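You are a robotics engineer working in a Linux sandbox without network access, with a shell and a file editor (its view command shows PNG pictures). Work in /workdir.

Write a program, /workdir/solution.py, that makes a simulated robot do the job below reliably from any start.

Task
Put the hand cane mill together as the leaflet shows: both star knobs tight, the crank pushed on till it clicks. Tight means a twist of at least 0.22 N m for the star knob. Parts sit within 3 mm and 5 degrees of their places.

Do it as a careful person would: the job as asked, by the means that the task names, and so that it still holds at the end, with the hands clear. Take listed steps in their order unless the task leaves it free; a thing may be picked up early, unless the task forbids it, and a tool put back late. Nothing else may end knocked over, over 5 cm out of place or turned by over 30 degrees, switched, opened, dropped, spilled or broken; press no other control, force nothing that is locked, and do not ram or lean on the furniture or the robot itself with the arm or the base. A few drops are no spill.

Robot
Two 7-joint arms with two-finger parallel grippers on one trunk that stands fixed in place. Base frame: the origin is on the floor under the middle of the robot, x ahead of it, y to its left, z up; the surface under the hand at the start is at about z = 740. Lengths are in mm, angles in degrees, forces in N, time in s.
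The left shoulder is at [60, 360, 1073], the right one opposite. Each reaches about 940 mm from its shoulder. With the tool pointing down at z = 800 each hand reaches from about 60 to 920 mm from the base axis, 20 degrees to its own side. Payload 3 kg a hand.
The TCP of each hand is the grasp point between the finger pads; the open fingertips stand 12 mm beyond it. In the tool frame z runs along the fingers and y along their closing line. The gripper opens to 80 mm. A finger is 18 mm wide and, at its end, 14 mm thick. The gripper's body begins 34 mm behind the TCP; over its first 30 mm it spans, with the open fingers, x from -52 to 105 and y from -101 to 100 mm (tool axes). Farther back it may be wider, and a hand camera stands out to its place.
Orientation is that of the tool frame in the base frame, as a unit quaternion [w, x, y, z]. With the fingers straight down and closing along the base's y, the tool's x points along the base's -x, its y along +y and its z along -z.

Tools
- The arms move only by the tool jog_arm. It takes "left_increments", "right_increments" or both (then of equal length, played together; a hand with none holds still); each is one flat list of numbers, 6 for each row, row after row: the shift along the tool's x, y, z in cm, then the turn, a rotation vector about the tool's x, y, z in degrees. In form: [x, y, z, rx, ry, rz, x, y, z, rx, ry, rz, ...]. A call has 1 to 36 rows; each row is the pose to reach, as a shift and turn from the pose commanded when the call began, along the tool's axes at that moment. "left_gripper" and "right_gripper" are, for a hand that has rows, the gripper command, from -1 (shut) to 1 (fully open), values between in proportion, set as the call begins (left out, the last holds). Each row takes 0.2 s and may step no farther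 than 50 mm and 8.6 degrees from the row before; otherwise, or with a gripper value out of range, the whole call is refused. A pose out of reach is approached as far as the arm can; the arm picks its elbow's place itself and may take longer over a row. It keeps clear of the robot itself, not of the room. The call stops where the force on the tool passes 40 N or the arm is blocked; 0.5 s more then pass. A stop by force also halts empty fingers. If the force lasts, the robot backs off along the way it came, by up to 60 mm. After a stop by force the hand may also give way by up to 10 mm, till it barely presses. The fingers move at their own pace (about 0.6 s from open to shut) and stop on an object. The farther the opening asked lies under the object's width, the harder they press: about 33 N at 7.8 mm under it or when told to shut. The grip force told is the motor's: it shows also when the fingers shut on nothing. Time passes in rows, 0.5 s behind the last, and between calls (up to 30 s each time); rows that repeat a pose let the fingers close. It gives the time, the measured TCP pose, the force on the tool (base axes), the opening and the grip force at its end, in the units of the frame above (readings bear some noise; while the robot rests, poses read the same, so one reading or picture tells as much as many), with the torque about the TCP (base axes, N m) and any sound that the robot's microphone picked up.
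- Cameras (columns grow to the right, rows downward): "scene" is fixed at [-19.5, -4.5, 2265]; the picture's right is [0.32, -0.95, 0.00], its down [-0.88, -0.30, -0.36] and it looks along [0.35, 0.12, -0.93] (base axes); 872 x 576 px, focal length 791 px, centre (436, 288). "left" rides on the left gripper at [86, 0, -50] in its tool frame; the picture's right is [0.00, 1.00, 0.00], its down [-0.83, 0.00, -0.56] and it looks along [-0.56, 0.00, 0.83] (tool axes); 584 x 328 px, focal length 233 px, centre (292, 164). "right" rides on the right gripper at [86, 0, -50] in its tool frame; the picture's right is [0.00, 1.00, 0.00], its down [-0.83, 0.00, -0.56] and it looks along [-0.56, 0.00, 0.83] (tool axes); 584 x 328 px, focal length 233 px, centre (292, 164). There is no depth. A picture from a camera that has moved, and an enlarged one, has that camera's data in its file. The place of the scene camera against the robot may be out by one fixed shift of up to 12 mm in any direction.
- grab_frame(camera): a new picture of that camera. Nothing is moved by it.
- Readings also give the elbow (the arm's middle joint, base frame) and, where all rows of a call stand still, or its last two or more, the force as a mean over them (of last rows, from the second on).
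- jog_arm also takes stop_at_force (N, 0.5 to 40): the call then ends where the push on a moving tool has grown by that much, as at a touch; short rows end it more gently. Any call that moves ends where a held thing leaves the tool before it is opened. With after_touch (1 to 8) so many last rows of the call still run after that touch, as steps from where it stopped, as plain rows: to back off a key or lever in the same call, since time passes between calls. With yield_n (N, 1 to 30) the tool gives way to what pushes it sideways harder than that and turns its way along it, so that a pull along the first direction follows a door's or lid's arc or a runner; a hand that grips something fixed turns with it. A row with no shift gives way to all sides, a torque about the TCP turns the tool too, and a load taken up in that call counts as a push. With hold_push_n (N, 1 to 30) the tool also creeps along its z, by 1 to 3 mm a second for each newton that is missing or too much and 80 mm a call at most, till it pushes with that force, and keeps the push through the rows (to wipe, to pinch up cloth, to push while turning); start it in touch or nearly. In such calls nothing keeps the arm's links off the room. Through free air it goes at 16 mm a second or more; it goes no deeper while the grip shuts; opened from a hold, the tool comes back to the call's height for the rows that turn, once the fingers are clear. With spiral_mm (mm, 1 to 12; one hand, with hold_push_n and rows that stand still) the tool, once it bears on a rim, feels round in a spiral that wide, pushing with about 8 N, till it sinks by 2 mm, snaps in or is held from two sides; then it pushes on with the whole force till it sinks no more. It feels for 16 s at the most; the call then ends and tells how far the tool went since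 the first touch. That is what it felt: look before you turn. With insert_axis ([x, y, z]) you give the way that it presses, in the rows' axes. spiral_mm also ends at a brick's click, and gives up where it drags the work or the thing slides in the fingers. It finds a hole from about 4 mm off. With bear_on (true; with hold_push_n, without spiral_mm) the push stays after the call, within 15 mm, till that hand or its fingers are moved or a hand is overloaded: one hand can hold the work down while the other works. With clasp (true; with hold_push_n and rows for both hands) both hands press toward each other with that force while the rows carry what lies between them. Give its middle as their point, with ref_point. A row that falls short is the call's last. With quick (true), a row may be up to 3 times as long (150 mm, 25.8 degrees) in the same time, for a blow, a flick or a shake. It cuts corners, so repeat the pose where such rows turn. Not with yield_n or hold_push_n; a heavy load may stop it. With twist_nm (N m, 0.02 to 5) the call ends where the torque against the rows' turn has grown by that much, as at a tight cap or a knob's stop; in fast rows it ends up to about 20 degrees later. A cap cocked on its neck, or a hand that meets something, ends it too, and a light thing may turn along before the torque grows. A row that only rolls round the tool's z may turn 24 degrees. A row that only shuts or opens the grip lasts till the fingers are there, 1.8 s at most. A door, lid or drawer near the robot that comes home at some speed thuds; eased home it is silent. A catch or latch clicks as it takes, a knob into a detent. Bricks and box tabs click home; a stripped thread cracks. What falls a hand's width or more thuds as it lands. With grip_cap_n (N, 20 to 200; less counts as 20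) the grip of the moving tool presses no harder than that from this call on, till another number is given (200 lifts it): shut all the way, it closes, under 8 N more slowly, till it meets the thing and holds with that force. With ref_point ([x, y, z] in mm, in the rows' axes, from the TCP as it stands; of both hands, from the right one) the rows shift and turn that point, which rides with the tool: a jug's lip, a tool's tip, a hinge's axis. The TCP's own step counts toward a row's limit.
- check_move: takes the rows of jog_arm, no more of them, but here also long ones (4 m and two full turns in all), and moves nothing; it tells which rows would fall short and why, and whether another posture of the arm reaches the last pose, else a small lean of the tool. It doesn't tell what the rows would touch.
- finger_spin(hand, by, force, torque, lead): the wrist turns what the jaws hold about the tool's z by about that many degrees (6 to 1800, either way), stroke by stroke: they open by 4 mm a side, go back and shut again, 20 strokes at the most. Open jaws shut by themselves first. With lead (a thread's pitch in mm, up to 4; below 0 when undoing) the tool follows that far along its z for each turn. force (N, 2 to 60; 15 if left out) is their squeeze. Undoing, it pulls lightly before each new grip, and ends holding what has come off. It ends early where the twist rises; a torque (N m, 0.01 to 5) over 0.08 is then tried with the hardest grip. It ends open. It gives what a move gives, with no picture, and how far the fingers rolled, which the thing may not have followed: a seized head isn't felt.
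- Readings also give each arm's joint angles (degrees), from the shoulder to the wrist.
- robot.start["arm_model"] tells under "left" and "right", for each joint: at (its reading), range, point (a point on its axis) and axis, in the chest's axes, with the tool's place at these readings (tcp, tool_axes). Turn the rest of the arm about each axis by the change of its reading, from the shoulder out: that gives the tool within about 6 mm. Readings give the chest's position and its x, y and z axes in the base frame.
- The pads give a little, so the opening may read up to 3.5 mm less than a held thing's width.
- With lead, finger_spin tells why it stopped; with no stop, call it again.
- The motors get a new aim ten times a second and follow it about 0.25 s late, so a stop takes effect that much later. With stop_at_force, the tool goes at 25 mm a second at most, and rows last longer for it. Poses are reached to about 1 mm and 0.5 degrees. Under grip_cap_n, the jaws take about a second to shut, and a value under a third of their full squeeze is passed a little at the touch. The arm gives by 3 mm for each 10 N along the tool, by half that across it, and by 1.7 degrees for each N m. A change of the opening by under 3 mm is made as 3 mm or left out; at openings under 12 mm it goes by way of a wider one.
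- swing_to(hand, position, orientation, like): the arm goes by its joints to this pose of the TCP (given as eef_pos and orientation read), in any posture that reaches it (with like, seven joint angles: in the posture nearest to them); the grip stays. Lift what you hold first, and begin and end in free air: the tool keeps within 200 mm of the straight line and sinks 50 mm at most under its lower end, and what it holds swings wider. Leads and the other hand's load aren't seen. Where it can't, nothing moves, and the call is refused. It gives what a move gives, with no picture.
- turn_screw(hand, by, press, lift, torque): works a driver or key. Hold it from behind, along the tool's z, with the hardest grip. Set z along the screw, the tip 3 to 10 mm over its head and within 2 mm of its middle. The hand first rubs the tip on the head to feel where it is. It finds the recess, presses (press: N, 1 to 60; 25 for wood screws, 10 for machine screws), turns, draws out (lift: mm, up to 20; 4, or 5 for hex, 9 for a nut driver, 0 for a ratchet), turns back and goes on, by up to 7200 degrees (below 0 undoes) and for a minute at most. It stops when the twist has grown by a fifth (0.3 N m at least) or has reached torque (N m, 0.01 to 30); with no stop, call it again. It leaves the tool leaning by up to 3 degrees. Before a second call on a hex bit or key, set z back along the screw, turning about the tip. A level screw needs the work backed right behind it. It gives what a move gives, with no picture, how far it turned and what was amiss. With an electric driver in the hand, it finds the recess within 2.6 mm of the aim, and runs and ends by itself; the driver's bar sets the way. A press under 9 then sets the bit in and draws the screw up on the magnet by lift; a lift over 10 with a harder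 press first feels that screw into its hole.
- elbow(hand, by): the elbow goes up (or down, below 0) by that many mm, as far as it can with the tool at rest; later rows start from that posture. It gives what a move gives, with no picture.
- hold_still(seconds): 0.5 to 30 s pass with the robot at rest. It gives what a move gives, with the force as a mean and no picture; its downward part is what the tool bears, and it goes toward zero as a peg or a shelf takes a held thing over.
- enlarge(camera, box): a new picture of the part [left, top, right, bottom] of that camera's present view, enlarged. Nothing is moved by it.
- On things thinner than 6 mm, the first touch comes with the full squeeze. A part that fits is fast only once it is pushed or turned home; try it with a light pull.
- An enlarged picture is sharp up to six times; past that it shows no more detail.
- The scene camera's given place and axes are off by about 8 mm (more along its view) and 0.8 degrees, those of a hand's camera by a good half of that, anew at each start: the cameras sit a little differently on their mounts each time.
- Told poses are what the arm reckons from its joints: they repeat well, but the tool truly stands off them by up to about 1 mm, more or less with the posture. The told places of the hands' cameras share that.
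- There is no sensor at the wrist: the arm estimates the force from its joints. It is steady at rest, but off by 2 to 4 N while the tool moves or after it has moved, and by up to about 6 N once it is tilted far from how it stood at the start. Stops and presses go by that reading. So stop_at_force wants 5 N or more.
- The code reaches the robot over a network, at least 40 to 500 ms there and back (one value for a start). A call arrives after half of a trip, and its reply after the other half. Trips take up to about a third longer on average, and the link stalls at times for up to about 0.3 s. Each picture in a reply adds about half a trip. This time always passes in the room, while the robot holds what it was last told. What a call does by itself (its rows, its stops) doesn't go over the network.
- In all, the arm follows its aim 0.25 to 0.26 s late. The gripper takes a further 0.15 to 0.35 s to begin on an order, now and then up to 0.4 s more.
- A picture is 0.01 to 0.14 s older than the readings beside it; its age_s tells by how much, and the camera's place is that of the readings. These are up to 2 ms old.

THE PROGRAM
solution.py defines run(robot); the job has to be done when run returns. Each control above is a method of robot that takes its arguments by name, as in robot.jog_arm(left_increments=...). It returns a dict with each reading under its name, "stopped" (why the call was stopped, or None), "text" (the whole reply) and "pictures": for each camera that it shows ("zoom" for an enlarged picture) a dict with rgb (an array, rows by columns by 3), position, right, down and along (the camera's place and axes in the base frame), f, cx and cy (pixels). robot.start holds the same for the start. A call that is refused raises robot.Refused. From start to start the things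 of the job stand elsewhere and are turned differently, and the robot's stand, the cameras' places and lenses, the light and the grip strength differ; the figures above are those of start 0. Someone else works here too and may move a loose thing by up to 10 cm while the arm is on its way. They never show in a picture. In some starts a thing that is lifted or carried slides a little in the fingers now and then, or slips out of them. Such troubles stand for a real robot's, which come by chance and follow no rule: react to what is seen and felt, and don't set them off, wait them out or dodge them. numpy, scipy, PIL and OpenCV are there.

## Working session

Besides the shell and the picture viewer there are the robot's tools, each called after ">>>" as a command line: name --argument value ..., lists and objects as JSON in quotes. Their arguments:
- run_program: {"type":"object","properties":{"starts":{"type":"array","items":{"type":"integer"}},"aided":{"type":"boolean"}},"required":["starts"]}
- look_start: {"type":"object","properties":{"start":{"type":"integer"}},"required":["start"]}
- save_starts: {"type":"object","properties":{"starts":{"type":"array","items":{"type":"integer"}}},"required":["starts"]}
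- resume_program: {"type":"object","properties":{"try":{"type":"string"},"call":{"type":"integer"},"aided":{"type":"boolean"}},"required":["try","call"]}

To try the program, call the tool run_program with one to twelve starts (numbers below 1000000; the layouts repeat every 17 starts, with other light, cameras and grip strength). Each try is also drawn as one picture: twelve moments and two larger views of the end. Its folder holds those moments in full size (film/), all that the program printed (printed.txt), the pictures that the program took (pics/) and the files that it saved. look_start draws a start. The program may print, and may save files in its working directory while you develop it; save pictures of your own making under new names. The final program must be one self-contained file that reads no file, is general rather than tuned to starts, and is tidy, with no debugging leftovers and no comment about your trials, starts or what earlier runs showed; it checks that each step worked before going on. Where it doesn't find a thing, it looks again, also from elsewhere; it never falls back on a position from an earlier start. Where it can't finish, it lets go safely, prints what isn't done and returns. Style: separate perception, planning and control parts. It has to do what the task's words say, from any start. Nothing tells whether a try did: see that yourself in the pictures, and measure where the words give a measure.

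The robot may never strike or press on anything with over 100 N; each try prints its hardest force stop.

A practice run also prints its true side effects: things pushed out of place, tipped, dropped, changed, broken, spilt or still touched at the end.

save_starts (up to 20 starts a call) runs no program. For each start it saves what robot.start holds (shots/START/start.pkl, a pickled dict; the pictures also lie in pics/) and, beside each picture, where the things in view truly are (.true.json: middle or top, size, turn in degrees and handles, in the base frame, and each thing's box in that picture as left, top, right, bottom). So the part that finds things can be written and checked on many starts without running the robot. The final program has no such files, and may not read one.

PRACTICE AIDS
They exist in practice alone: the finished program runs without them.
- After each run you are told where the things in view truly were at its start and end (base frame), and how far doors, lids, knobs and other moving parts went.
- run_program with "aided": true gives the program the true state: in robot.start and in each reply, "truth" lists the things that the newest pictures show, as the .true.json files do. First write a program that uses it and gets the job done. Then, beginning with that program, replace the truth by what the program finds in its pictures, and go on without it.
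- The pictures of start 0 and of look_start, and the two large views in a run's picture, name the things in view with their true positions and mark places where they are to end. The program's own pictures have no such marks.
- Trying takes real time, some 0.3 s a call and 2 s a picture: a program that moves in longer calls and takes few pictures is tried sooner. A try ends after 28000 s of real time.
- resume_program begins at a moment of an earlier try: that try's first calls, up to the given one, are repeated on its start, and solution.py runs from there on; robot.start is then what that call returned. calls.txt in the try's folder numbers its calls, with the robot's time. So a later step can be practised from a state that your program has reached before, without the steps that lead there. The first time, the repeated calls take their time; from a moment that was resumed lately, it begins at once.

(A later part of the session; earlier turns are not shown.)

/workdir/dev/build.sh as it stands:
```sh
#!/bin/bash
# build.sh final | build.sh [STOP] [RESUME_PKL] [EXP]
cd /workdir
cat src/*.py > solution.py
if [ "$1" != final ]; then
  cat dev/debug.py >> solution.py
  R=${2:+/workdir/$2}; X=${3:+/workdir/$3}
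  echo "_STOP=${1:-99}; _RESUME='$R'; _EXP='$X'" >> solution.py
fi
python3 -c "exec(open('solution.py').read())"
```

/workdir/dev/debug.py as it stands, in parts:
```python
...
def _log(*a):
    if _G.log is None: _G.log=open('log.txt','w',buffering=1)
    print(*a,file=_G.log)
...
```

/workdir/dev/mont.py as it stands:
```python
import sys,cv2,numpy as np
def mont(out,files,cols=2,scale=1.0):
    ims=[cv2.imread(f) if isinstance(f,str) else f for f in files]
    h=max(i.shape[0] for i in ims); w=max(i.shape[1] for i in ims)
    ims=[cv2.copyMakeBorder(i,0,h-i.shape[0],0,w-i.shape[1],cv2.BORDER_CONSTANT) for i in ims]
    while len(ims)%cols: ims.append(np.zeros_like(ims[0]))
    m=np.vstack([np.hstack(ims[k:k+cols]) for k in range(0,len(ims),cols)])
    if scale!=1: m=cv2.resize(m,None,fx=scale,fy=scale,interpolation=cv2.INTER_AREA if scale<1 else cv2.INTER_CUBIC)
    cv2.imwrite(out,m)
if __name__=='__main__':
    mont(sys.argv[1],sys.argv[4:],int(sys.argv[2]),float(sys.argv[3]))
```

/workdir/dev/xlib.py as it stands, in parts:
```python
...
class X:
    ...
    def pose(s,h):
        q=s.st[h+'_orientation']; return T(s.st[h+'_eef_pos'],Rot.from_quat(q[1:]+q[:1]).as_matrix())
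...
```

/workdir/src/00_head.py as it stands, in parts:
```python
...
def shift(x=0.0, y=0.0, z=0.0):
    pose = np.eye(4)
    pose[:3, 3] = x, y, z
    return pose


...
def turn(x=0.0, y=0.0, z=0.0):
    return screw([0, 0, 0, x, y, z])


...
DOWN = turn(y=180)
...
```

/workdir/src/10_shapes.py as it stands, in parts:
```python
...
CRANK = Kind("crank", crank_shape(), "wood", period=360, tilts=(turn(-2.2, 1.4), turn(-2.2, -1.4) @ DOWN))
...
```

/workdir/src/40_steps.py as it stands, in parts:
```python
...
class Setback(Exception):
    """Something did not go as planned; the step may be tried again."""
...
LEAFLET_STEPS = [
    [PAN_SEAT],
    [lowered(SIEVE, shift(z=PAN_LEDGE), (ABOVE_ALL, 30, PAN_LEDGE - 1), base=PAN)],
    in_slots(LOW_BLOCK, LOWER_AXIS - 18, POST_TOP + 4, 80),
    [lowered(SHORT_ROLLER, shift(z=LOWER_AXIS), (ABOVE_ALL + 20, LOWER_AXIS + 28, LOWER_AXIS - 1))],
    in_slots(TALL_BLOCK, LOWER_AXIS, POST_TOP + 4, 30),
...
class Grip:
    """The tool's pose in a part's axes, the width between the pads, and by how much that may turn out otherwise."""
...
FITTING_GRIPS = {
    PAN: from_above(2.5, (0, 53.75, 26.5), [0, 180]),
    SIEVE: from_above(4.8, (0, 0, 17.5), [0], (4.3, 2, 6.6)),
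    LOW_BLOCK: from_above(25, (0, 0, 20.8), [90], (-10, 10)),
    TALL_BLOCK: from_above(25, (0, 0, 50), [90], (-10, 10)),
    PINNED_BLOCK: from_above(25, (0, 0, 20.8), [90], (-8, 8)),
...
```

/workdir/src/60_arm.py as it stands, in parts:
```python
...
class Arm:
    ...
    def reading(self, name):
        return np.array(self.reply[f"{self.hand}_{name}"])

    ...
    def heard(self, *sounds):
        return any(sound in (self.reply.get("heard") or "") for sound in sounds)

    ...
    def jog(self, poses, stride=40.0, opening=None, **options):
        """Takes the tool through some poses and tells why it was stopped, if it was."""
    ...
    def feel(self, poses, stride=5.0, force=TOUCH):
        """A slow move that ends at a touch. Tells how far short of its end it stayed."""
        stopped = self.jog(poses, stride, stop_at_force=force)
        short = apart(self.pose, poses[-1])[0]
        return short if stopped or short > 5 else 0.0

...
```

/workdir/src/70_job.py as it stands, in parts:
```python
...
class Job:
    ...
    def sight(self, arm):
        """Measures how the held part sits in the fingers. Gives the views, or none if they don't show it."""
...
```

>>> run_program --starts '[31245,8842,3,12]' --aided true

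```text
start 31245: the program ran to its end; ended at 2174 s after 986 calls; force stops 1, the hardest at 40 N; side effects: none; picture: runs/054_start31245/film.png
truly, at the start (base frame, mm): juice pan middle [466.0, 344.0, 752.0], turned 78.0 degrees; pulp sieve middle [484.0, 510.0, 750.0], turned -76.0 degrees; low bearing block middle [681.0, 25.0, 749.0], turned -70.0 degrees; tall bearing block middle [822.0, -72.0, 764.0], turned 76.0 degrees; pinned bearing block middle [435.0, 164.0, 755.0], turned 168.0 degrees; rubber buffer middle [456.0, -301.0, 748.0], turned 136.0 degrees; low bearing block middle [708.0, -80.0, 749.0], turned 96.0 degrees; tall bearing block middle [598.0, -22.0, 764.0], turned 126.0 degrees; pinned bearing block middle [721.0, -176.0, 755.0], turned -91.0 degrees; rubber buffer middle [653.0, -272.0, 748.0], turned 159.0 degrees; short roller middle [613.0, 475.0, 776.0], turned 15.0 degrees; long roller middle [697.0, 485.0, 776.0], turned 15.0 degrees; bridge plate middle [715.0, 196.0, 759.0], turned -66.0 degrees; gear cover middle [704.0, 684.0, 811.0], turned 67.0 degrees; star knob middle [595.0, -359.0, 754.0], turned 80.0 degrees; star knob middle [393.0, -5.0, 754.0], turned -143.0 degrees
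truly, at the end (base frame, mm): juice pan middle [466.0, 344.0, 752.0], turned 78.0 degrees; pulp sieve middle [484.0, 510.0, 750.0], turned -76.0 degrees; low bearing block middle [549.0, 226.0, 803.0], turned 92.0 degrees; tall bearing block middle [550.0, 227.0, 836.0], turned -88.0 degrees; pinned bearing block middle [550.0, 227.0, 876.0], turned 93.0 degrees; rubber buffer middle [456.0, -301.0, 748.0], turned 136.0 degrees; low bearing block middle [555.0, 111.0, 803.0], turned 92.0 degrees; tall bearing block middle [555.0, 111.0, 836.0], turned 93.0 degrees; pinned bearing block middle [555.0, 111.0, 876.0], turned -87.0 degrees; rubber buffer middle [653.0, -272.0, 748.0], turned 159.0 degrees; short roller middle [613.0, 475.0, 776.0], turned 15.0 degrees; long roller middle [552.0, 167.0, 861.0], turned 3.0 degrees; bridge plate middle [715.0, 196.0, 759.0], turned -66.0 degrees; gear cover middle [704.0, 684.0, 811.0], turned 67.0 degrees; star knob middle [595.0, -359.0, 754.0], turned 80.0 degrees; star knob middle [393.0, -5.0, 754.0], turned -143.0 degrees
Stopped: the crank lies where no hand can get at it.
Not fitted: crank.
filled 7 cpu 182 wall 1951 rss 215

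start 8842: the program ran to its end; ended at 1180 s after 558 calls; force stops 0; side effects: none; picture: runs/054_start8842/film.png
truly, at the start (base frame, mm): juice pan middle [449.0, 291.0, 752.0], turned -43.0 degrees; pulp sieve middle [651.0, 596.0, 750.0], turned -52.0 degrees; low bearing block middle [603.0, -355.0, 749.0], turned 16.0 degrees; tall bearing block middle [651.0, -267.0, 764.0], turned 83.0 degrees; pinned bearing block middle [822.0, -10.0, 755.0], turned -27.0 degrees; rubber buffer middle [659.0, -16.0, 748.0], turned -142.0 degrees; low bearing block middle [650.0, 30.0, 749.0], turned -103.0 degrees; tall bearing block middle [898.0, -185.0, 764.0], turned 166.0 degrees; pinned bearing block middle [498.0, -24.0, 755.0], turned -165.0 degrees; rubber buffer middle [730.0, -140.0, 748.0], turned 179.0 degrees; short roller middle [726.0, 360.0, 776.0], turned 4.0 degrees; long roller middle [811.0, 354.0, 776.0], turned 4.0 degrees; bridge plate middle [796.0, 120.0, 759.0], turned -70.0 degrees; gear cover middle [861.0, 562.0, 811.0], turned -56.0 degrees; star knob middle [690.0, -78.0, 754.0], turned -124.0 degrees; star knob middle [385.0, -149.0, 754.0], turned 118.0 degrees
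truly, at the end (base frame, mm): juice pan middle [449.0, 291.0, 752.0], turned -43.0 degrees; pulp sieve middle [651.0, 596.0, 750.0], turned -52.0 degrees; low bearing block middle [611.0, 111.0, 803.0], turned -93.0 degrees; tall bearing block middle [611.0, 111.0, 836.0], turned 87.0 degrees; pinned bearing block middle [617.0, 228.0, 876.0], turned 87.0 degrees; rubber buffer middle [659.0, -16.0, 748.0], turned -142.0 degrees; low bearing block middle [617.0, 228.0, 803.0], turned 87.0 degrees; tall bearing block middle [617.0, 228.0, 836.0], turned -93.0 degrees; pinned bearing block middle [611.0, 112.0, 876.0], turned -93.0 degrees; rubber buffer middle [730.0, -140.0, 748.0], turned 179.0 degrees; short roller middle [726.0, 360.0, 776.0], turned 4.0 degrees; long roller middle [614.0, 166.0, 861.0], turned 177.0 degrees; bridge plate middle [796.0, 120.0, 759.0], turned -70.0 degrees; gear cover middle [861.0, 562.0, 811.0], turned -56.0 degrees; star knob middle [690.0, -78.0, 754.0], turned -124.0 degrees; star knob middle [385.0, -149.0, 754.0], turned 118.0 degrees
The mill is put together.
filled 8 cpu 84 wall 1163 rss 190

start 3: the program ran to its end; ended at 1935 s after 942 calls; force stops 2, the hardest at 52 N; side effects: none; picture: runs/054_start3/film.png
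truly, at the start (base frame, mm): juice pan middle [408.0, 289.0, 752.0], turned 3.0 degrees; pulp sieve middle [606.0, 702.0, 750.0], turned -82.0 degrees; low bearing block middle [453.0, -258.0, 749.0], turned 125.0 degrees; tall bearing block middle [732.0, -252.0, 764.0], turned 23.0 degrees; pinned bearing block middle [561.0, 38.0, 755.0], turned -115.0 degrees; rubber buffer middle [581.0, -163.0, 748.0], turned 174.0 degrees; low bearing block middle [351.0, 24.0, 749.0], turned -108.0 degrees; tall bearing block middle [520.0, -68.0, 764.0], turned -108.0 degrees; pinned bearing block middle [458.0, 160.0, 755.0], turned 131.0 degrees; rubber buffer middle [802.0, 2.0, 748.0], turned -73.0 degrees; short roller middle [611.0, 478.0, 776.0], turned -28.0 degrees; long roller middle [679.0, 428.0, 776.0], turned -28.0 degrees; bridge plate middle [703.0, 83.0, 759.0], turned -75.0 degrees; gear cover middle [833.0, 609.0, 811.0], turned 28.0 degrees; star knob middle [622.0, 98.0, 754.0], turned -5.0 degrees; star knob middle [424.0, -144.0, 754.0], turned 83.0 degrees
truly, at the end (base frame, mm): juice pan middle [408.0, 289.0, 752.0], turned 3.0 degrees; pulp sieve middle [606.0, 702.0, 750.0], turned -82.0 degrees; tall bearing block middle [586.0, 175.0, 836.0], turned -90.0 degrees; pinned bearing block middle [586.0, 292.0, 876.0], turned 90.0 degrees; rubber buffer middle [581.0, -163.0, 748.0], turned 174.0 degrees; pinned bearing block middle [586.0, 176.0, 876.0], turned -90.0 degrees; rubber buffer middle [802.0, 2.0, 748.0], turned -73.0 degrees; short roller middle [611.0, 478.0, 776.0], turned -28.0 degrees; long roller middle [586.0, 231.0, 861.0], turned 0.0 degrees; bridge plate middle [703.0, 83.0, 759.0], turned -75.0 degrees; gear cover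 middle [833.0, 609.0, 811.0], turned 28.0 degrees; star knob middle [622.0, 98.0, 754.0], turned -5.0 degrees; star knob middle [424.0, -144.0, 754.0], turned 83.0 degrees; crank middle [419.0, -24.0, 753.0], turned 103.0 degrees
Stopped: the crank does not sit in the fingers as it should.
Not fitted: crank.
filled 7 cpu 143 wall 1862 rss 213

start 12: the program ran to its end; ended at 837 s after 438 calls; force stops 28, the hardest at 64 N; side effects: mill upper is still touched; picture: runs/054_start12/film.png
truly, at the start (base frame, mm): juice pan middle [501.0, 329.0, 752.0], turned -150.0 degrees; pulp sieve middle [585.0, 648.0, 750.0], turned -110.0 degrees; low bearing block middle [807.0, -242.0, 749.0], turned -158.0 degrees; tall bearing block middle [402.0, 71.0, 764.0], turned 46.0 degrees; pinned bearing block middle [716.0, -170.0, 755.0], turned -172.0 degrees; rubber buffer middle [553.0, -379.0, 748.0], turned 32.0 degrees; low bearing block middle [522.0, -199.0, 749.0], turned -28.0 degrees; tall bearing block middle [499.0, -127.0, 764.0], turned -150.0 degrees; pinned bearing block middle [452.0, -20.0, 755.0], turned -88.0 degrees; rubber buffer middle [551.0, -314.0, 748.0], turned 133.0 degrees; short roller middle [634.0, 430.0, 776.0], turned -4.0 degrees; long roller middle [716.0, 410.0, 776.0], turned -4.0 degrees; bridge plate middle [706.0, 29.0, 759.0], turned -115.0 degrees; gear cover middle [790.0, 351.0, 811.0], turned -2.0 degrees; star knob middle [425.0, -281.0, 754.0], turned -104.0 degrees; star knob middle [416.0, -90.0, 754.0], turned 121.0 degrees
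truly, at the end (base frame, mm): juice pan middle [501.0, 329.0, 752.0], turned -150.0 degrees; pulp sieve middle [585.0, 648.0, 750.0], turned -110.0 degrees; tall bearing block middle [552.0, 170.0, 837.0], turned 91.0 degrees; pinned bearing block middle [563.0, 59.0, 908.0], turned 90.0 degrees; rubber buffer middle [553.0, -379.0, 748.0], turned 32.0 degrees; pinned bearing block middle [551.0, 171.0, 888.0], turned 91.0 degrees; rubber buffer middle [551.0, -314.0, 748.0], turned 133.0 degrees; short roller middle [633.0, 430.0, 776.0], turned -4.0 degrees; long roller middle [551.0, 110.0, 886.0], turned -58.0 degrees; bridge plate middle [706.0, 29.0, 759.0], turned -115.0 degrees; gear cover middle [790.0, 351.0, 811.0], turned -2.0 degrees; star knob middle [425.0, -281.0, 754.0], turned -104.0 degrees; star knob middle [416.0, -90.0, 754.0], turned 121.0 degrees; crank middle [583.0, -24.0, 753.0], turned 29.0 degrees; plate rest middle [706.0, 29.0, 747.0], turned -115.0 degrees; cane mill leaflet middle [896.0, 61.0, 873.0], turned -84.0 degrees
Stopped: the left hand did not arrive: stopped in row 2 (left hand): the force on the tool passed its limit at 50 N (the readings are from after the stop); the commanded pose is now the measured one.
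Not fitted: crank.
final Setback('the left hand did not arrive: stopped in row 2 (left hand): the force on the tool passed its limit at 64 N (the readings are from after the stop); the commanded pose is now the measured one')
filled 7 cpu 59 wall 939 rss 216
```

```bash
cd /workdir && for s in 31245 8842 3 12; do echo "=== $s"; awk '/STEP . crank/{f=1} f' runs/054_start$s/log.txt | grep -n "stop_at_force': 28\|hop\|SETBACK" | head -8 | cut -c1-220; done; awk '/STEP . crank/{f=1} f' runs/054_start12/log.txt | grep -B3 -A30 -m1 "stop_at_force': 28" | cut -c1-260
```

```text
=== 31245
15:!! SETBACK the crank does not sit in the fingers as it should
22:!! SETBACK the left hand did not arrive: out of reach
37:!! SETBACK the crank is no longer as it was
60:!! SETBACK the crank does not sit in the fingers as it should
87:!! SETBACK the left hand did not arrive: stopped in row 3 (left hand): the held thing left the tool; the commanded pose is now the measured one
89:!! SETBACK the crank slipped out of the fingers
119:!! SETBACK the crank does not sit in the fingers as it should
145:!! SETBACK the crank does not sit in the fingers as it should
=== 8842
26:  405 795s r jog_a n26 {'stop_at_force': 28} [611.0 87.1 870.0] F [-1 -3 -2] M [0.00 -0.10 0.06] w 23.4 q [45 38 -8 98 35 37 105] ## {'stopped': "stopped in row 19 (right hand): TOUCH"}
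28:hop before <45>
32:hop after True <46>
33:  412 810s r jog_a n33 {'stop_at_force': 28} [611.7 59.9 862.5] F [-2 -2 -2] M [-0.10 -0.29 0.04] w 0.0 q [42 36 -8 102 36 35 102] ## {'stopped': "stopped in row 31 (right hand): TOUCH"}
35:!! SETBACK the crank did not click
95:  478 989s l jog_a n27 {'stop_at_force': 28} [609.1 87.0 871.2] F [2 -1 -4] M [-0.19 -0.08 0.13] w 23.4 q [14 32 18 105 -31 57 -43] ## {'stopped': "stopped in row 21 (left hand): TOUCH"}
97:hop before <54>
101:hop after True <55>
=== 3
15:!! SETBACK the crank does not sit in the fingers as it should
41:!! SETBACK the crank does not sit in the fingers as it should
67:!! SETBACK the crank does not sit in the fingers as it should
94:!! SETBACK the crank does not sit in the fingers as it should
121:!! SETBACK the crank does not sit in the fingers as it should
148:!! SETBACK the crank slipped out of the fingers
177:!! SETBACK the right hand did not arrive: out of reach
193:!! SETBACK the left hand did not arrive: stopped in row 22 (left hand): the force on the tool passed its limit at 52 N (the readings are from after the stop); the commanded pose is now the measured one
=== 12
25:  277 485s r jog_a n26 {'stop_at_force': 28} [554.7 30.3 870.1] F [-2 -4 -0] M [0.05 0.18 -0.06] w 23.5 q [20 28 17 118 20 26 106] ## {'stopped': "stopped in row 20 (right hand): TOUCH"}
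27:hop before <37>
31:hop after True <38>
32:  284 499s r jog_a n34 {'stop_at_force': 28} [558.5 2.5 866.1] F [-1 0 -1] M [-0.13 -0.06 -0.15] w 0.0 q [18 26 17 120 24 26 101] ## {'stopped': "stopped in row 30 (right hand): TOUCH"}
34:!! SETBACK the crank did not click
81:  340 625s r jog_a n27 {'stop_at_force': 28} [555.3 30.2 870.1] F [-4 -4 1] M [-0.20 -0.10 -0.20] w 23.5 q [44 27 -7 115 39 32 95] ## {'stopped': "stopped in row 21 (right hand): TOUCH"}
83:hop before <46>
87:hop after True <47>
  274 477s r jog_a n2 {'stop_at_force': 8.0} [555.4 0.4 870.8] F [-1 0 -2] M [0.04 0.11 -0.14] w 23.5 q [16 25 18 121 22 25 101] 
  275 478s r jog_a n1 {'stop_at_force': 8.0} [555.3 0.5 870.3] F [-1 0 -1] M [-0.04 0.14 -0.10] w 23.5 q [16 26 18 121 22 25 101] 
  276 480s r jog_a n7 {'stop_at_force': 8.0} [555.2 15.3 869.9] F [-0 -1 0] M [0.00 0.24 -0.26] w 23.5 q [18 26 18 120 22 25 103] 
  277 485s r jog_a n26 {'stop_at_force': 28} [554.7 30.3 870.1] F [-2 -4 -0] M [0.05 0.18 -0.06] w 23.5 q [20 28 17 118 20 26 106] ## {'stopped': "stopped in row 20 (right hand): TOUCH"}
  278 486s r jog_a n1 {'gripper': -0.22} [554.8 30.4 870.0] F [-2 -5 -0] M [-0.05 0.09 -0.15] w 31.4 q [20 28 17 118 21 26 105] ## {'heard': 'thud'}
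hop before <37>
  280 488s r jog_a n3  [555.3 20.2 897.8] F [-1 0 -0] M [-0.01 0.13 -0.16] w 31.4 q [19 24 18 119 21 29 104] 
  281 490s r jog_a n6 {'gripper': -1.0} [555.9 -27.6 894.9] F [-0 1 -1] M [-0.11 0.21 -0.21] w 0.0 q [14 20 18 124 25 29 98] 
  282 492s r jog_a n6 {'stop_at_force': 8.0} [556.3 -17.3 867.9] F [-1 2 -0] M [-0.21 0.09 -0.12] w 0.0 q [15 25 18 122 26 26 97] 
hop after True <38>
  284 499s r jog_a n34 {'stop_at_force': 28} [558.5 2.5 866.1] F [-1 0 -1] M [-0.13 -0.06 -0.15] w 0.0 q [18 26 17 120 24 26 101] ## {'stopped': "stopped in row 30 (right hand): TOUCH"}
  285 505s r jog_a n35 {'stop_at_force': 35} [560.4 2.6 866.0] F [-2 -5 -0] M [-0.13 0.05 -0.13] w 0.0 q [18 26 16 120 23 26 102] ## {'stopped': "stopped in row 30 (right hand): TOUCH"}
!! SETBACK the crank did not click
  286 508s r jog_a n11  [513.8 -31.2 1080.0] F [-1 2 -1] M [-0.27 -0.04 0.11] w 0.0 q [21 2 15 115 -0 63 85] 
  287 512s r swing n0  [99.4 -689.4 1132.9] F [-2 2 0] M [-0.14 -0.01 -0.06] w 0.0 q [-81 -42 -2 147 -2 74 -22] 
refresh scene new crank [518 -0 753] 0.56 up [-0.0 -0.0 -1.0] 
  290 520s r swing n0  [499.3 -12.7 1080.5] F [-1 1 -0] M [-0.13 0.07 -0.09] w 0.0 q [23 2 15 115 -1 63 -181] 
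  291 523s r jog_a n8 {'gripper': 1.0} [581.4 50.9 982.0] F [-2 -0 -0] M [0.06 -0.13 0.00] w 80.0 q [26 26 15 98 -7 58 -177] 
  294 528s r jog_a n17 {'gripper': 1.0} [548.1 -35.9 923.7] F [-1 1 -1] M [-0.23 0.25 0.04] w 80.0 q [31 17 3 119 -1 44 -95] 
  297 534s r jog_a n20 {'gripper': 1.0} [472.7 -7.9 923.3] F [-0 1 -1] M [-0.20 0.17 -0.07] w 80.0 q [50 11 -10 128 3 41 29] 
identify crank [565 -2 753] True crank 0.45 [520 0 753] up [-0.02 -0.04 -1.00]  <39>
PLAN crank right MOVE from [463 -31] to [646 -257 752] cost 11+8 w 22.8 lean 26
  300 543s r jog_a n18 {'gripper': -0.07} [559.6 -21.2 821.7] F [-2 -1 0] M [0.16 0.06 -0.11] w 38.4 q [12 31 23 124 41 9 -80] 
inspect crank  0.55 [-1.7 0.8 0.0 0.0 0.0 0.7]  <40>
  302 547s r jog_a n14 {'stop_at_force': 8.0} [558.0 -22.4 756.2] F [-1 -0 2] M [-0.05 0.16 -0.26] w 38.4 q [10 42 27 121 41 2 -84] 
  303 549s r jog_a n1 {'grip_cap_n': 200, 'gripper': -1.0} [558.0 -22.5 756.2] F [-1 -0 2] M [-0.04 0.13 -0.26] w 22.3 q [9 42 27 121 41 2 -84] 
  304 550s r jog_a n1 {'grip_cap_n': 24, 'gripper': -1.0} [558.0 -22.4 756.2] F [-1 -0 2] M [-0.07 0.11 -0.27] w 22.6 q [9 42 27 121 41 2 -84] 
  305 552s r jog_a n5  [557.7 -22.3 820.5] F [-2 0 -2] M [-0.05 0.06 -0.21] w 22.6 q [13 31 23 125 42 9 -80] 
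  306 558s r jog_a n25  [735.5 -217.3 801.1] F [-0 0 -2] M [0.03 0.25 -0.19] w 22.6 q [-2 47 12 93 27 43 -104] 
held crank 0.23 [-0.4 -0.1 -0.2 0.0 0.1 0.1]  <41>
  308 562s r jog_a n17 {'stop_at_force': 8.0} [734.6 -218.0 756.7] F [-2 0 3] M [-0.18 0.05 -0.17] w 22.6 q [-3 52 12 91 27 40 -106] 
  309 564s r jog_a n1 {'gripper': -0.07} [734.3 -218.7 755.8] F [-3 -1 4] M [-0.19 -0.04 -0.23] w 37.1 q [-2 52 12 91 27 40 -106] 
  310 565s r jog_a n4  [735.1 -217.7 819.8] F [-2 1 -1] M [-0.07 0.08 -0.25] w 37.4 q [-2 44 11 94 27 45 -105] 
  312 572s r jog_a n28 {'gripper': 1.0} [683.8 -202.3 863.1] F [-1 1 0] M [-0.09 0.15 0.13] w 80.0 q [40 35 -28 105 23 45 50] 
```

```bash
cd /workdir && sed -n 60,215p src/10_shapes.py
```

```text
    return Shape([piece.moved(turn(x=-90)) for piece in pieces], 2.0)


def bridge_shape():
    hole_rims = [rod(4.7, 9, 10.15, at=(i * UPRIGHT, j * STUD)) for i in SIDES for j in SIDES]
    return Shape([box(69, 29, (0, 10), "green"), *hole_rims], 2.0)


def knob_shape():
    outline = [(0, 0), (12.5, 7.2), (16.4, 3.7), (18, 1.4)]
    levels = [(0.88, 13), (1, 16.6), (1, 24.6), (0.86, 28)]
    lobe = Piece([(x * size, y * size * side, z) for x, y in outline for side in SIDES for size, z in levels], "black")
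    return Shape([rod(9.1, 0, 13, "black"), *[lobe.moved(turn(z=30 + 60 * k)) for k in range(6)]], 1.2)


def cover_shape():
    walls = [box(15.7, (side * 33.8, side * 35.65), (0, 143), "yellow") for side in SIDES]
    return Shape([box((-15.7, -13.9), 35.65, (0, 143), "yellow"), box(15.7, 35.65, (141, 143), "yellow"), *walls], 2.5)


def crank_shape():
    pieces = [rod(12, 0, 24), rod(7.5, -0.15, 1), box((0, 98), 7, (16.6, 23.4)),
              lathe([(8.3, 24), (11.4, 32.6), (11.4, 88.4), (8.8, 94.5)], "wood", at=(88.7, 0))]
    return Shape([piece.moved(turn(x=90)) for piece in pieces])


def rack_shape():
    cheeks = [box(62, (side * 52.4, side * 64.1), (4, 37.5), "wood") for side in SIDES]
    return Shape([box(68, 69.7, (0, 4), "wood"), *cheeks], 3.0)


def leaflet_shape():
    prop = Piece([(x, 209 * side, z) for x, z in ((3, 0), (150, 0), (150, 254)) for side in SIDES])
    return Shape([box((0, 297), 210, (-2, 0), "print").moved(turn(y=-60)), prop], 6.0)


@dataclass(frozen=True, eq=False)
class Kind:
    """A sort of thing. It looks the same after a turn of one period about its upright and, if reversible,
    upside down. It is laid out at a level over the table; on the table it can lie in any of its tilts.
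    A match found by searching has to beat the score that chance can give its outline."""
    name: str
    shape: Shape
    tint: str
    count: int = 1
    period: float = 180.0
    reversible: bool = False
    level: float = 0.0
    tilts: tuple = (turn(),)
    chance: float = 0.3

    @cached_property
    def patch(self):
        """The middle and the radius of the part that has the tint."""
        places, _, tints = self.shape.skin
        places = places[tints == (self.tint or "")]
        return places.mean(0), 1.2 * np.sqrt(places.var(0).sum())

    @cached_property
    def rests(self):
        """Its poses on a level at height zero, from the right way up to upside down."""
        return [self.shape.grounded(tilt) for tilt in self.tilts]

    @cached_property
    def lies(self):
        """Its poses at any level, beginning with the one in which it is laid out."""
        return [shift(z=self.level)] * (self.level > 0) + self.rests

    def twins(self, pose):
        """The poses in which it is just the same as in this one."""
        ways_up = [pose] + [pose @ self.shape.grounded(DOWN)] * self.reversible
        return [way_up @ turn(z=angle) for way_up in ways_up for angle in np.arange(0, 360, max(self.period, 15))]

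    def span(self, pose):
        """The turn about the vertical after which it looks the same, in this pose."""
        return self.period if abs(pose[2, 2]) > 0.99 else 360


ROUND = 1.0
ON_ITS_SIDES = (turn(), turn(y=90), turn(x=90))
FRAME = Kind("frame", frame_shape(), "green", period=360, chance=0.22)
PAN = Kind("juice pan", pan_shape(), None, tilts=(*ON_ITS_SIDES, DOWN), chance=0.35)
SIEVE = Kind("pulp sieve", Shape([box(38.2, 50.2, (0, 2.8)), box(17, 2.4, (2.8, 20.7))], 2.0), None,
             tilts=(turn(), turn(x=159.5)), chance=0.35)
FULL_PAN = replace(PAN, shape=Shape(PAN.shape.pieces + [piece.moved(shift(z=PAN_LEDGE))
                                                        for piece in SIEVE.shape.pieces], 2.0))
LOW_BLOCK = Kind("low bearing block", block_shape(17.8, True, False), "brass", 2,
                 tilts=(*ON_ITS_SIDES, DOWN), chance=0.4)
TALL_BLOCK = replace(LOW_BLOCK, name="tall bearing block", shape=block_shape(49, True, True),
                     reversible=True, tilts=ON_ITS_SIDES)
PINNED_BLOCK = replace(LOW_BLOCK, name="pinned bearing block", shape=block_shape(17.8, False, True, pin=True),
                       tilts=(*ON_ITS_SIDES, turn(y=130), turn(x=143)))
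SHORT_ROLLER = Kind("short roller", roller_shape(74), "black", period=360, level=35.8,
                    tilts=(turn(x=1.7),), chance=0.22)
LONG_ROLLER = replace(SHORT_ROLLER, name="long roller", shape=roller_shape(LONG_SHAFT))
BUFFER = Kind("rubber buffer", Shape([lathe([(9.6, 0), (11, 2), (11, 14), (9.6, 16)], "red")], 1.0), "red", 2, ROUND,
              reversible=True, tilts=(turn(), turn(y=90)))
BRIDGE = Kind("bridge plate", bridge_shape(), "green", reversible=True, level=14)
KNOB = Kind("star knob", knob_shape(), "black", 2, 60, tilts=(turn(), turn(y=64), turn(y=90), DOWN))
COVER = Kind("gear cover", cover_shape(), "yellow", period=360, tilts=(*ON_ITS_SIDES, turn(y=-90), turn(x=-90), DOWN))
LABELLED_COVER = Shape(COVER.shape.pieces + [box((-16, -15.7), 30.4, (68.3, 110))], 2.5)
CRANK = Kind("crank", crank_shape(), "wood", period=360, tilts=(turn(-2.2, 1.4), turn(-2.2, -1.4) @ DOWN))
RACK = Kind("roller rack", rack_shape(), "wood", chance=0.22)
LEAFLET = Kind("leaflet", leaflet_shape(), "print", period=360, chance=0.2)
STAND = Kind("bridge stand", Shape([box(46, 29, (0, 14), "wood")], 3.0), "wood")


@dataclass(eq=False)
class Thing:
    """A thing of some kind. Its score tells how well it matched the pictures, and its evidence also how much
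    of them it explained. A doubtful thing has to be looked at from several sides before it is taken."""
    kind: Kind
    pose: np.ndarray
    score: float = 0.0
    evidence: float = 0.0
    loose: bool = True
    doubtful: bool = False

    @property
    def convinces(self):
        return self.score > self.kind.chance

    @property
    def solid(self):
        return self.kind.shape, self.pose

    @property
    def middle(self):
        return apply(self.pose, self.kind.shape.middle)

    @property
    def spot(self):
        return apply(self.pose, self.kind.patch[0])


@lru_cache(maxsize=200)
def fingers_shape(opening):
    """The fingers in the tool's axes."""
    pieces = []
    for side in SIDES:
        def span(inner, outer):
            return side * (opening / 2 + np.array([inner, outer]))
        pieces += [loft([(8.8, layer, -5.2), (8.8, layer, 9.5), (6.5, layer, 12)])
                   for layer in (span(0, 9.5), span(9.5, 14.5))]
        pieces += [loft([(9, span(7.9, 15.5), -5.2), (10.5, span(18, 26), -23)]), box(10.5, span(12, 26), (-34, -23))]
    return Shape(pieces, 1.0)


HAND_BODY = Shape([loft([(20, 100, -34), (29, 100, -60), (29, 100, -107)]), box((73, 106), 12, (-83, -50)),
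                   loft([((20, 40), 5, -98), ((20, 30), 5, -90), ((74, 84), 5, -70)]), box((-52, -29), 16, (-80, -45)),
                   lathe([(44.5, -107), (44.5, -260)], sides=12), box(30, (-88, 100), (-146, -107))])


@lru_cache(maxsize=None)
def hand_shape(opening):
    return Shape(fingers_shape(opening).pieces + HAND_BODY.pieces, 3.0)
```

```bash
cd /workdir && for d in runs/049_* runs/050_* runs/052_* runs/053_*; do echo "$d $(awk '/STEP 11 crank/{f=1} f' $d/log.txt 2>/dev/null| grep "stop_at_force': 3[05]" | head -2 | sed 's/q \[[^]]*\]//; s/stopped in//' | cut -c1-200)"; done; dev/py dev/mont.py view/a.jpg 2 1 runs/054_start12/dbg/036.jpg runs/054_start12/dbg/037.jpg runs/054_start12/dbg/038.jpg runs/054_start12/dbg/046.jpg 2>&1 | tail -1; awk '/STEP . crank/{f=1} f' runs/054_start8842/log.txt | tail -22 | cut -c1-230
```

```text
runs/049_start59   586 1330s r jog_a n26 {'stop_at_force': 30} [594.8 110.8 870.2] F [2 -4 1] M [0.18 0.01 -0.11] w 23.4  ## {'stopped': " row 20 (right hand): TOUCH", 'heard': 'snap'}
runs/049_start62   550 1365s r jog_a n27 {'stop_at_force': 30} [561.1 63.5 870.0] F [2 -3 0] M [-0.18 0.12 0.04] w 23.4  ## {'stopped': " row 20 (right hand): TOUCH", 'heard': 'snap'}
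runs/049_start63   505 1270s r jog_a n27 {'stop_at_force': 30} [555.7 30.5 870.7] F [2 -4 -1] M [-0.08 -0.10 0.16] w 23.2  ## {'stopped': " row 21 (right hand): TOUCH", 'heard': 'snap'}
runs/049_start64   647 1652s r jog_a n27 {'stop_at_force': 30} [543.8 5.1 870.4] F [1 -4 -1] M [0.46 -0.05 0.01] w 23.3  ## {'stopped': " row 20 (right hand): TOUCH", 'heard': 'snap'}
runs/049_start65   644 1622s r jog_a n27 {'stop_at_force': 30} [584.8 152.0 870.4] F [2 -5 3] M [0.19 0.35 -0.04] w 23.2  ## {'stopped': " row 21 (right hand): TOUCH", 'heard': 'snap'}
runs/049_start66   661 1605s r jog_a n26 {'stop_at_force': 30} [616.5 72.3 871.0] F [-0 -2 0] M [-0.14 0.15 -0.11] w 23.5  ## {'stopped': " row 20 (right hand): TOUCH", 'heard': 'snap'}
runs/049_start67   859 2216s l jog_a n27 {'stop_at_force': 30} [555.8 86.1 870.9] F [1 -3 -1] M [-0.09 0.27 0.05] w 23.2  ## {'stopped': " row 22 (left hand): TOUCH", 'heard': 'snap'}
runs/049_start68   544 1219s l jog_a n26 {'stop_at_force': 30} [545.3 121.9 870.6] F [1 -5 -1] M [0.07 0.11 -0.09] w 23.3  ## {'stopped': " row 22 (left hand): TOUCH", 'heard': 'snap'}
runs/049_start69   567 1340s r jog_a n26 {'stop_at_force': 30} [529.3 -1.7 870.2] F [1 -3 -1] M [-0.11 0.12 0.30] w 23.2  ## {'stopped': " row 20 (right hand): TOUCH", 'heard': 'snap'}
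runs/049_start70   661 1587s r jog_a n27 {'stop_at_force': 30} [611.2 87.0 870.6] F [-2 -1 -1] M [-0.17 -0.16 0.04] w 23.5  ## {'stopped': " row 20 (right hand): TOUCH", 'heard': 'snap'}
runs/050_start66   614 1400s r jog_a n27 {'stop_at_force': 30} [616.8 72.2 870.2] F [1 -2 0] M [-0.15 0.14 -0.15] w 23.5  ## {'stopped': " row 20 (right hand): TOUCH", 'heard': 'snap'}
runs/050_start67   650 1624s l jog_a n27 {'stop_at_force': 30} [555.2 85.2 870.6] F [2 -2 -2] M [-0.27 0.43 -0.06] w 23.2  ## {'stopped': " row 21 (left hand): TOUCH", 'heard': 'snap'}
runs/050_start74   712 1885s r jog_a n27 {'stop_at_force': 30} [600.4 -32.3 869.7] F [1 -3 3] M [-0.29 0.07 0.05] w 23.5  ## {'stopped': " row 21 (right hand): TOUCH", 'heard': 'snap'}
runs/050_start75   693 1638s r jog_a n27 {'stop_at_force': 30} [580.0 -30.7 871.1] F [2 -6 -4] M [0.13 0.09 0.10] w 23.1  ## {'stopped': " row 21 (right hand): TOUCH", 'heard': 'snap'}
runs/050_start76   598 1387s r jog_a n26 {'stop_at_force': 30} [594.5 110.9 869.8] F [-1 -4 3] M [-0.01 -0.15 -0.17] w 23.5  ## {'stopped': " row 20 (right hand): TOUCH", 'heard': 'snap'}
runs/050_start77   566 1235s r jog_a n26 {'stop_at_force': 30} [611.9 -8.8 870.4] F [-1 -5 0] M [0.05 0.08 -0.01] w 23.4  ## {'stopped': " row 20 (right hand): TOUCH", 'heard': 'snap'}
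runs/050_start78   713 1696s r jog_a n27 {'stop_at_force': 30} [552.6 118.1 870.1] F [-1 -3 -2] M [-0.30 -0.05 0.14] w 23.5  ## {'stopped': " row 22 (right hand): TOUCH", 'heard': 'snap'}
runs/050_start79   638 1619s r jog_a n27 {'stop_at_force': 30} [562.2 63.0 870.5] F [-1 -6 -3] M [0.02 -0.12 0.24] w 23.4  ## {'stopped': " row 19 (right hand): TOUCH", 'heard': 'snap'}
runs/052_start20014   550 1272s r jog_a n26 {'stop_at_force': 30} [629.0 97.3 869.9] F [2 -3 2] M [-0.12 0.20 0.12] w 23.3  ## {'stopped': " row 21 (right hand): TOUCH", 'heard': 'snap'}
runs/052_start31245   639 1599s l jog_a n26 {'stop_at_force': 30} [554.8 86.1 870.7] F [2 -6 1] M [0.02 0.00 0.04] w 23.2  ## {'stopped': " row 21 (left hand): TOUCH"}
  640 1605s l jog_a n36 {'stop_at_force': 35} [554.3 86.1 871.2] F [4 -7 0] M [0.25 0.50 0.13] w 23.2  ## {'stopped': " row 29 (left hand): TOUCH"}
runs/053_start31245 
  537 1140s r jog_a n3 {'stop_at_force': 8.0} [603.9 -268.7 762.8] F [-1 1 1] M [-0.14 -0.24 0.15] w 39.7 q [10 35 3 118 -34 37 -41] 
  538 1141s r jog_a n1 {'grip_cap_n': 200, 'gripper': -1.0} [603.9 -268.7 762.8] F [-1 1 1] M [-0.11 -0.22 0.13] w 23.4 q [10 35 3 118 -34 37 -41] 
  539 1142s r jog_a n1 {'grip_cap_n': 24, 'gripper': -1.0} [603.9 -268.7 762.8] F [-1 1 1] M [-0.13 -0.25 0.14] w 23.4 q [10 35 3 118 -34 37 -41] 
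  540 1144s r jog_a n5  [604.3 -269.3 827.6] F [-0 2 -2] M [-0.15 -0.22 0.07] w 23.4 q [8 26 5 121 -30 43 -44] 
  541 1150s r jog_a n26  [611.3 20.8 885.5] F [-1 -1 -2] M [0.33 -0.03 0.09] w 23.4 q [31 31 1 106 32 37 94] 
  542 1151s r jog_a n3  [606.2 34.5 869.7] F [-0 -1 -2] M [0.27 -0.09 0.14] w 23.4 q [34 32 0 107 32 31 101] 
held crank 0.47 [-0.5 -0.0 -0.4 0.2 0.4 0.1]  <61>
remeasure frame True [0.4 0.7 0.3 -0.0 0.0 0.0]
  544 1152s r jog_a n2 {'stop_at_force': 8.0} [606.8 35.5 871.3] F [-1 -1 -2] M [0.25 -0.16 -0.05] w 23.4 q [34 32 0 107 32 32 101] 
  545 1154s r jog_a n1 {'stop_at_force': 8.0} [607.4 35.0 870.5] F [-1 -1 -2] M [0.25 -0.07 -0.03] w 23.4 q [34 32 0 107 32 32 101] 
  546 1156s r jog_a n10 {'stop_at_force': 8.0} [608.8 58.2 870.5] F [-1 -1 -3] M [0.34 -0.10 -0.01] w 23.4 q [36 34 -0 104 31 32 104] 
held crank 0.53 [-0.1 -0.0 -0.0 0.0 0.4 0.1]  <62>
remeasure frame True [0.3 0.6 0.4 -0.0 0.0 0.0]
  548 1158s r jog_a n2 {'stop_at_force': 8.0} [608.6 57.0 871.1] F [-1 -1 -3] M [0.35 -0.07 -0.12] w 23.4 q [36 34 -1 104 30 33 104] 
  549 1160s r jog_a n7 {'stop_at_force': 8.0} [609.0 73.0 870.7] F [-1 -0 -3] M [0.15 -0.19 -0.08] w 23.4 q [38 36 -1 101 29 33 106] 
  550 1164s r jog_a n26 {'stop_at_force': 28} [611.1 87.2 871.2] F [0 -2 -1] M [-0.03 0.05 0.06] w 23.4 q [39 37 -2 98 28 34 109] ## {'stopped': "stopped in row 19 (right hand): TOUCH", 'heard': 'snap'}
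  551 1166s r jog_a n5 {'stop_at_force': 12} [609.9 86.0 871.2] F [2 3 -1] M [0.13 0.05 -0.11] w 23.4 q [39 37 -2 99 28 34 108] 
  552 1168s r jog_a n1 {'gripper': -0.22} [609.9 84.5 871.2] F [1 1 -0] M [0.15 0.01 -0.03] w 31.4 q [38 37 -1 99 29 34 108] 
  553 1170s r jog_a n8  [608.6 52.1 960.0] F [-1 -1 -1] M [0.15 -0.26 -0.13] w 31.4 q [38 26 -3 104 26 42 109] 
confirm crank True 0.70 vis 0.88 [0.0 -1.1 0.9 0.1 0.0 0.2]  <63>
  556 1175s r jog_a n10  [507.0 -23.3 1080.6] F [-1 2 -0] M [-0.08 -0.15 0.11] w 31.4 q [41 2 -4 115 0 64 90] 
  557 1179s r swing n0  [99.5 -689.8 1133.1] F [0 1 -0] M [0.02 0.02 0.02] w 31.4 q [-82 -42 -1 147 -1 74 -22] 
```

```bash
cd /workdir && cp dev/src_v8/*.py src/ && cat > dev/x7.py <<'EOF'
_todo=[(9.5,'slide'),(5.0,'slide'),(7.3,'slide'),(9.5,'snap'),(7.3,'snap'),(5.0,'snap')]
def _setgrip(z):
    FITTING_GRIPS[CRANK][:]=[Grip(side @ shift(0, -7.5+(9.5-z)*0.384, z) @ turn(x=21) @ turn(z=-90) @ DOWN, 24) for side in (turn(), DOWN)]
_setgrip(_todo[0][0])
def _steps(arm,ax,n,step,fmax,until=None):
    p0=arm.pose[:3,3].copy(); out=[]
    for k in range(n):
        st=arm.jog([shift(*step*ax)@arm.pose]*3)
        f=arm.reading('force'); d=arm.pose[:3,3]-p0
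        out.append(f"{d@ax:.1f}/{-f@ax:.0f}"+(f"({arm.reply.get('heard')})" if arm.reply.get('heard') else ''))
        if st or abs(f@ax)>fmax or (until and arm.heard(until)) or d@ax>(9 if until is None else 30): break
    _log('TRACE',' '.join(out),'w',arm.opening,'dz %.1f'%d[2],'grip',arm.reading('grasp_force'))
def _push(self,arm):
    z,what=_todo.pop(0); home=self.transfer.leave.pose; ax=home[:3,1]
    _log('EXP',z,what,arm.hand)
    if what=='slide':
        arm.feel([shift(*-15*ax)@arm.pose]); arm.feel([shift(z=5)@arm.pose]); arm.feel([shift(*6*ax)@arm.pose],2)
        _steps(arm,ax,24,1.0,36)
        arm.jog([shift(*-16*ax)@arm.pose],5)
    else:
        arm.feel([shift(*6*ax)@arm.pose],2)
        _steps(arm,ax,26,1.0,34,'snap')
        if arm.heard('snap'):
            if not _todo: return
            self.sight(arm); _steps(arm,-ax,30,1.5,36,'pop')
        arm.jog([shift(*-12*ax)@arm.pose],5)
    self.sight(arm)
    if not _todo: raise SystemExit('stop')
    _setgrip(_todo[0][0])
    raise Setback('next')
Job.push_on=_push
del LEAFLET_STEPS[10]; del LEAFLET_STEPS[7:10]; del LEAFLET_STEPS[3]; del LEAFLET_STEPS[0:2]
EOF
grep -n "FITTING_GRIPS" src/45_plan.py; bash dev/build.sh 99 "" dev/x7.py
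```

```text
328:                if any(self.seat_hold(hand, seat, grip, solids) for grip in FITTING_GRIPS[seat.kind])]
333:        for hand, grip in itertools.product(self.linkages, FITTING_GRIPS[thing.kind]):
410:        grips = rough_grips(thing) if roughly else FITTING_GRIPS[kind] + MOVING_GRIPS[kind]
```

>>> run_program --starts '[31245,3,12]'

```text
start 31245: the program ran to its end; ended at 1164 s after 619 calls; force stops 1, the hardest at 40 N; side effects: none; picture: runs/055_start31245/film.png
truly, at the start (base frame, mm): juice pan middle [466.0, 344.0, 752.0], turned 78.0 degrees; pulp sieve middle [484.0, 510.0, 750.0], turned -76.0 degrees; low bearing block middle [681.0, 25.0, 749.0], turned -70.0 degrees; tall bearing block middle [822.0, -72.0, 764.0], turned 76.0 degrees; pinned bearing block middle [435.0, 164.0, 755.0], turned 168.0 degrees; rubber buffer middle [456.0, -301.0, 748.0], turned 136.0 degrees; low bearing block middle [708.0, -80.0, 749.0], turned 96.0 degrees; tall bearing block middle [598.0, -22.0, 764.0], turned 126.0 degrees; pinned bearing block middle [721.0, -176.0, 755.0], turned -91.0 degrees; rubber buffer middle [653.0, -272.0, 748.0], turned 159.0 degrees; short roller middle [613.0, 475.0, 776.0], turned 15.0 degrees; long roller middle [697.0, 485.0, 776.0], turned 15.0 degrees; bridge plate middle [715.0, 196.0, 759.0], turned -66.0 degrees; gear cover middle [704.0, 684.0, 811.0], turned 67.0 degrees; star knob middle [595.0, -359.0, 754.0], turned 80.0 degrees; star knob middle [393.0, -5.0, 754.0], turned -143.0 degrees
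truly, at the end (base frame, mm): juice pan middle [466.0, 344.0, 752.0], turned 78.0 degrees; pulp sieve middle [484.0, 510.0, 750.0], turned -76.0 degrees; low bearing block middle [555.0, 110.0, 803.0], turned 92.0 degrees; tall bearing block middle [549.0, 227.0, 836.0], turned -87.0 degrees; pinned bearing block middle [549.0, 227.0, 876.0], turned 93.0 degrees; rubber buffer middle [456.0, -301.0, 748.0], turned 136.0 degrees; low bearing block middle [549.0, 226.0, 803.0], turned -87.0 degrees; tall bearing block middle [554.0, 111.0, 836.0], turned -87.0 degrees; pinned bearing block middle [555.0, 111.0, 876.0], turned -87.0 degrees; rubber buffer middle [653.0, -272.0, 748.0], turned 159.0 degrees; short roller middle [613.0, 475.0, 776.0], turned 15.0 degrees; long roller middle [552.0, 168.0, 861.0], turned -177.0 degrees; bridge plate middle [715.0, 196.0, 759.0], turned -66.0 degrees; gear cover middle [704.0, 684.0, 811.0], turned 67.0 degrees; star knob middle [595.0, -359.0, 754.0], turned 80.0 degrees; star knob middle [393.0, -5.0, 754.0], turned -143.0 degrees
The mill is put together.
filled 8 cpu 73 wall 1281 rss 207

start 3: the program ran to its end; ended at 1120 s after 672 calls; force stops 1, the hardest at 49 N; side effects: none; picture: runs/055_start3/film.png
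truly, at the start (base frame, mm): juice pan middle [408.0, 289.0, 752.0], turned 3.0 degrees; pulp sieve middle [606.0, 702.0, 750.0], turned -82.0 degrees; low bearing block middle [453.0, -258.0, 749.0], turned 125.0 degrees; tall bearing block middle [732.0, -252.0, 764.0], turned 23.0 degrees; pinned bearing block middle [561.0, 38.0, 755.0], turned -115.0 degrees; rubber buffer middle [581.0, -163.0, 748.0], turned 174.0 degrees; low bearing block middle [351.0, 24.0, 749.0], turned -108.0 degrees; tall bearing block middle [520.0, -68.0, 764.0], turned -108.0 degrees; pinned bearing block middle [458.0, 160.0, 755.0], turned 131.0 degrees; rubber buffer middle [802.0, 2.0, 748.0], turned -73.0 degrees; short roller middle [611.0, 478.0, 776.0], turned -28.0 degrees; long roller middle [679.0, 428.0, 776.0], turned -28.0 degrees; bridge plate middle [703.0, 83.0, 759.0], turned -75.0 degrees; gear cover middle [833.0, 609.0, 811.0], turned 28.0 degrees; star knob middle [622.0, 98.0, 754.0], turned -5.0 degrees; star knob middle [424.0, -144.0, 754.0], turned 83.0 degrees
truly, at the end (base frame, mm): juice pan middle [408.0, 289.0, 752.0], turned 3.0 degrees; pulp sieve middle [606.0, 702.0, 750.0], turned -82.0 degrees; low bearing block middle [586.0, 292.0, 803.0], turned -89.0 degrees; tall bearing block middle [586.0, 176.0, 836.0], turned -90.0 degrees; pinned bearing block middle [586.0, 292.0, 876.0], turned 90.0 degrees; rubber buffer middle [581.0, -163.0, 748.0], turned 174.0 degrees; low bearing block middle [586.0, 176.0, 803.0], turned 90.0 degrees; tall bearing block middle [586.0, 292.0, 836.0], turned -90.0 degrees; pinned bearing block middle [586.0, 176.0, 876.0], turned -90.0 degrees; rubber buffer middle [802.0, 2.0, 748.0], turned -73.0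 degrees; short roller middle [611.0, 478.0, 776.0], turned -28.0 degrees; long roller middle [586.0, 233.0, 861.0], turned 180.0 degrees; bridge plate middle [703.0, 83.0, 759.0], turned -75.0 degrees; gear cover middle [833.0, 609.0, 811.0], turned 28.0 degrees; star knob middle [500.0, 126.0, 754.0], turned 70.0 degrees; star knob middle [424.0, -144.0, 754.0], turned 83.0 degrees
The mill is put together.
filled 8 cpu 92 wall 1253 rss 211

start 12: the program ran to its end; ended at 1145 s after 644 calls; force stops 0; side effects: none; picture: runs/055_start12/film.png
truly, at the start (base frame, mm): juice pan middle [501.0, 329.0, 752.0], turned -150.0 degrees; pulp sieve middle [585.0, 648.0, 750.0], turned -110.0 degrees; low bearing block middle [807.0, -242.0, 749.0], turned -158.0 degrees; tall bearing block middle [402.0, 71.0, 764.0], turned 46.0 degrees; pinned bearing block middle [716.0, -170.0, 755.0], turned -172.0 degrees; rubber buffer middle [553.0, -379.0, 748.0], turned 32.0 degrees; low bearing block middle [522.0, -199.0, 749.0], turned -28.0 degrees; tall bearing block middle [499.0, -127.0, 764.0], turned -150.0 degrees; pinned bearing block middle [452.0, -20.0, 755.0], turned -88.0 degrees; rubber buffer middle [551.0, -314.0, 748.0], turned 133.0 degrees; short roller middle [634.0, 430.0, 776.0], turned -4.0 degrees; long roller middle [716.0, 410.0, 776.0], turned -4.0 degrees; bridge plate middle [706.0, 29.0, 759.0], turned -115.0 degrees; gear cover middle [790.0, 351.0, 811.0], turned -2.0 degrees; star knob middle [425.0, -281.0, 754.0], turned -104.0 degrees; star knob middle [416.0, -90.0, 754.0], turned 121.0 degrees
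truly, at the end (base frame, mm): juice pan middle [501.0, 329.0, 752.0], turned -150.0 degrees; pulp sieve middle [585.0, 648.0, 750.0], turned -110.0 degrees; low bearing block middle [552.0, 171.0, 803.0], turned 91.0 degrees; tall bearing block middle [551.0, 171.0, 836.0], turned 91.0 degrees; pinned bearing block middle [554.0, 55.0, 876.0], turned 91.0 degrees; rubber buffer middle [553.0, -379.0, 748.0], turned 32.0 degrees; low bearing block middle [554.0, 55.0, 803.0], turned 92.0 degrees; tall bearing block middle [554.0, 55.0, 836.0], turned -89.0 degrees; pinned bearing block middle [552.0, 171.0, 876.0], turned 91.0 degrees; rubber buffer middle [551.0, -314.0, 748.0], turned 133.0 degrees; short roller middle [633.0, 430.0, 776.0], turned -4.0 degrees; long roller middle [553.0, 112.0, 861.0], turned -179.0 degrees; bridge plate middle [706.0, 29.0, 759.0], turned -115.0 degrees; gear cover middle [790.0, 351.0, 811.0], turned -2.0 degrees; star knob middle [425.0, -281.0, 754.0], turned -104.0 degrees; star knob middle [416.0, -90.0, 754.0], turned 121.0 degrees
The mill is put together.
filled 8 cpu 71 wall 1271 rss 206
```

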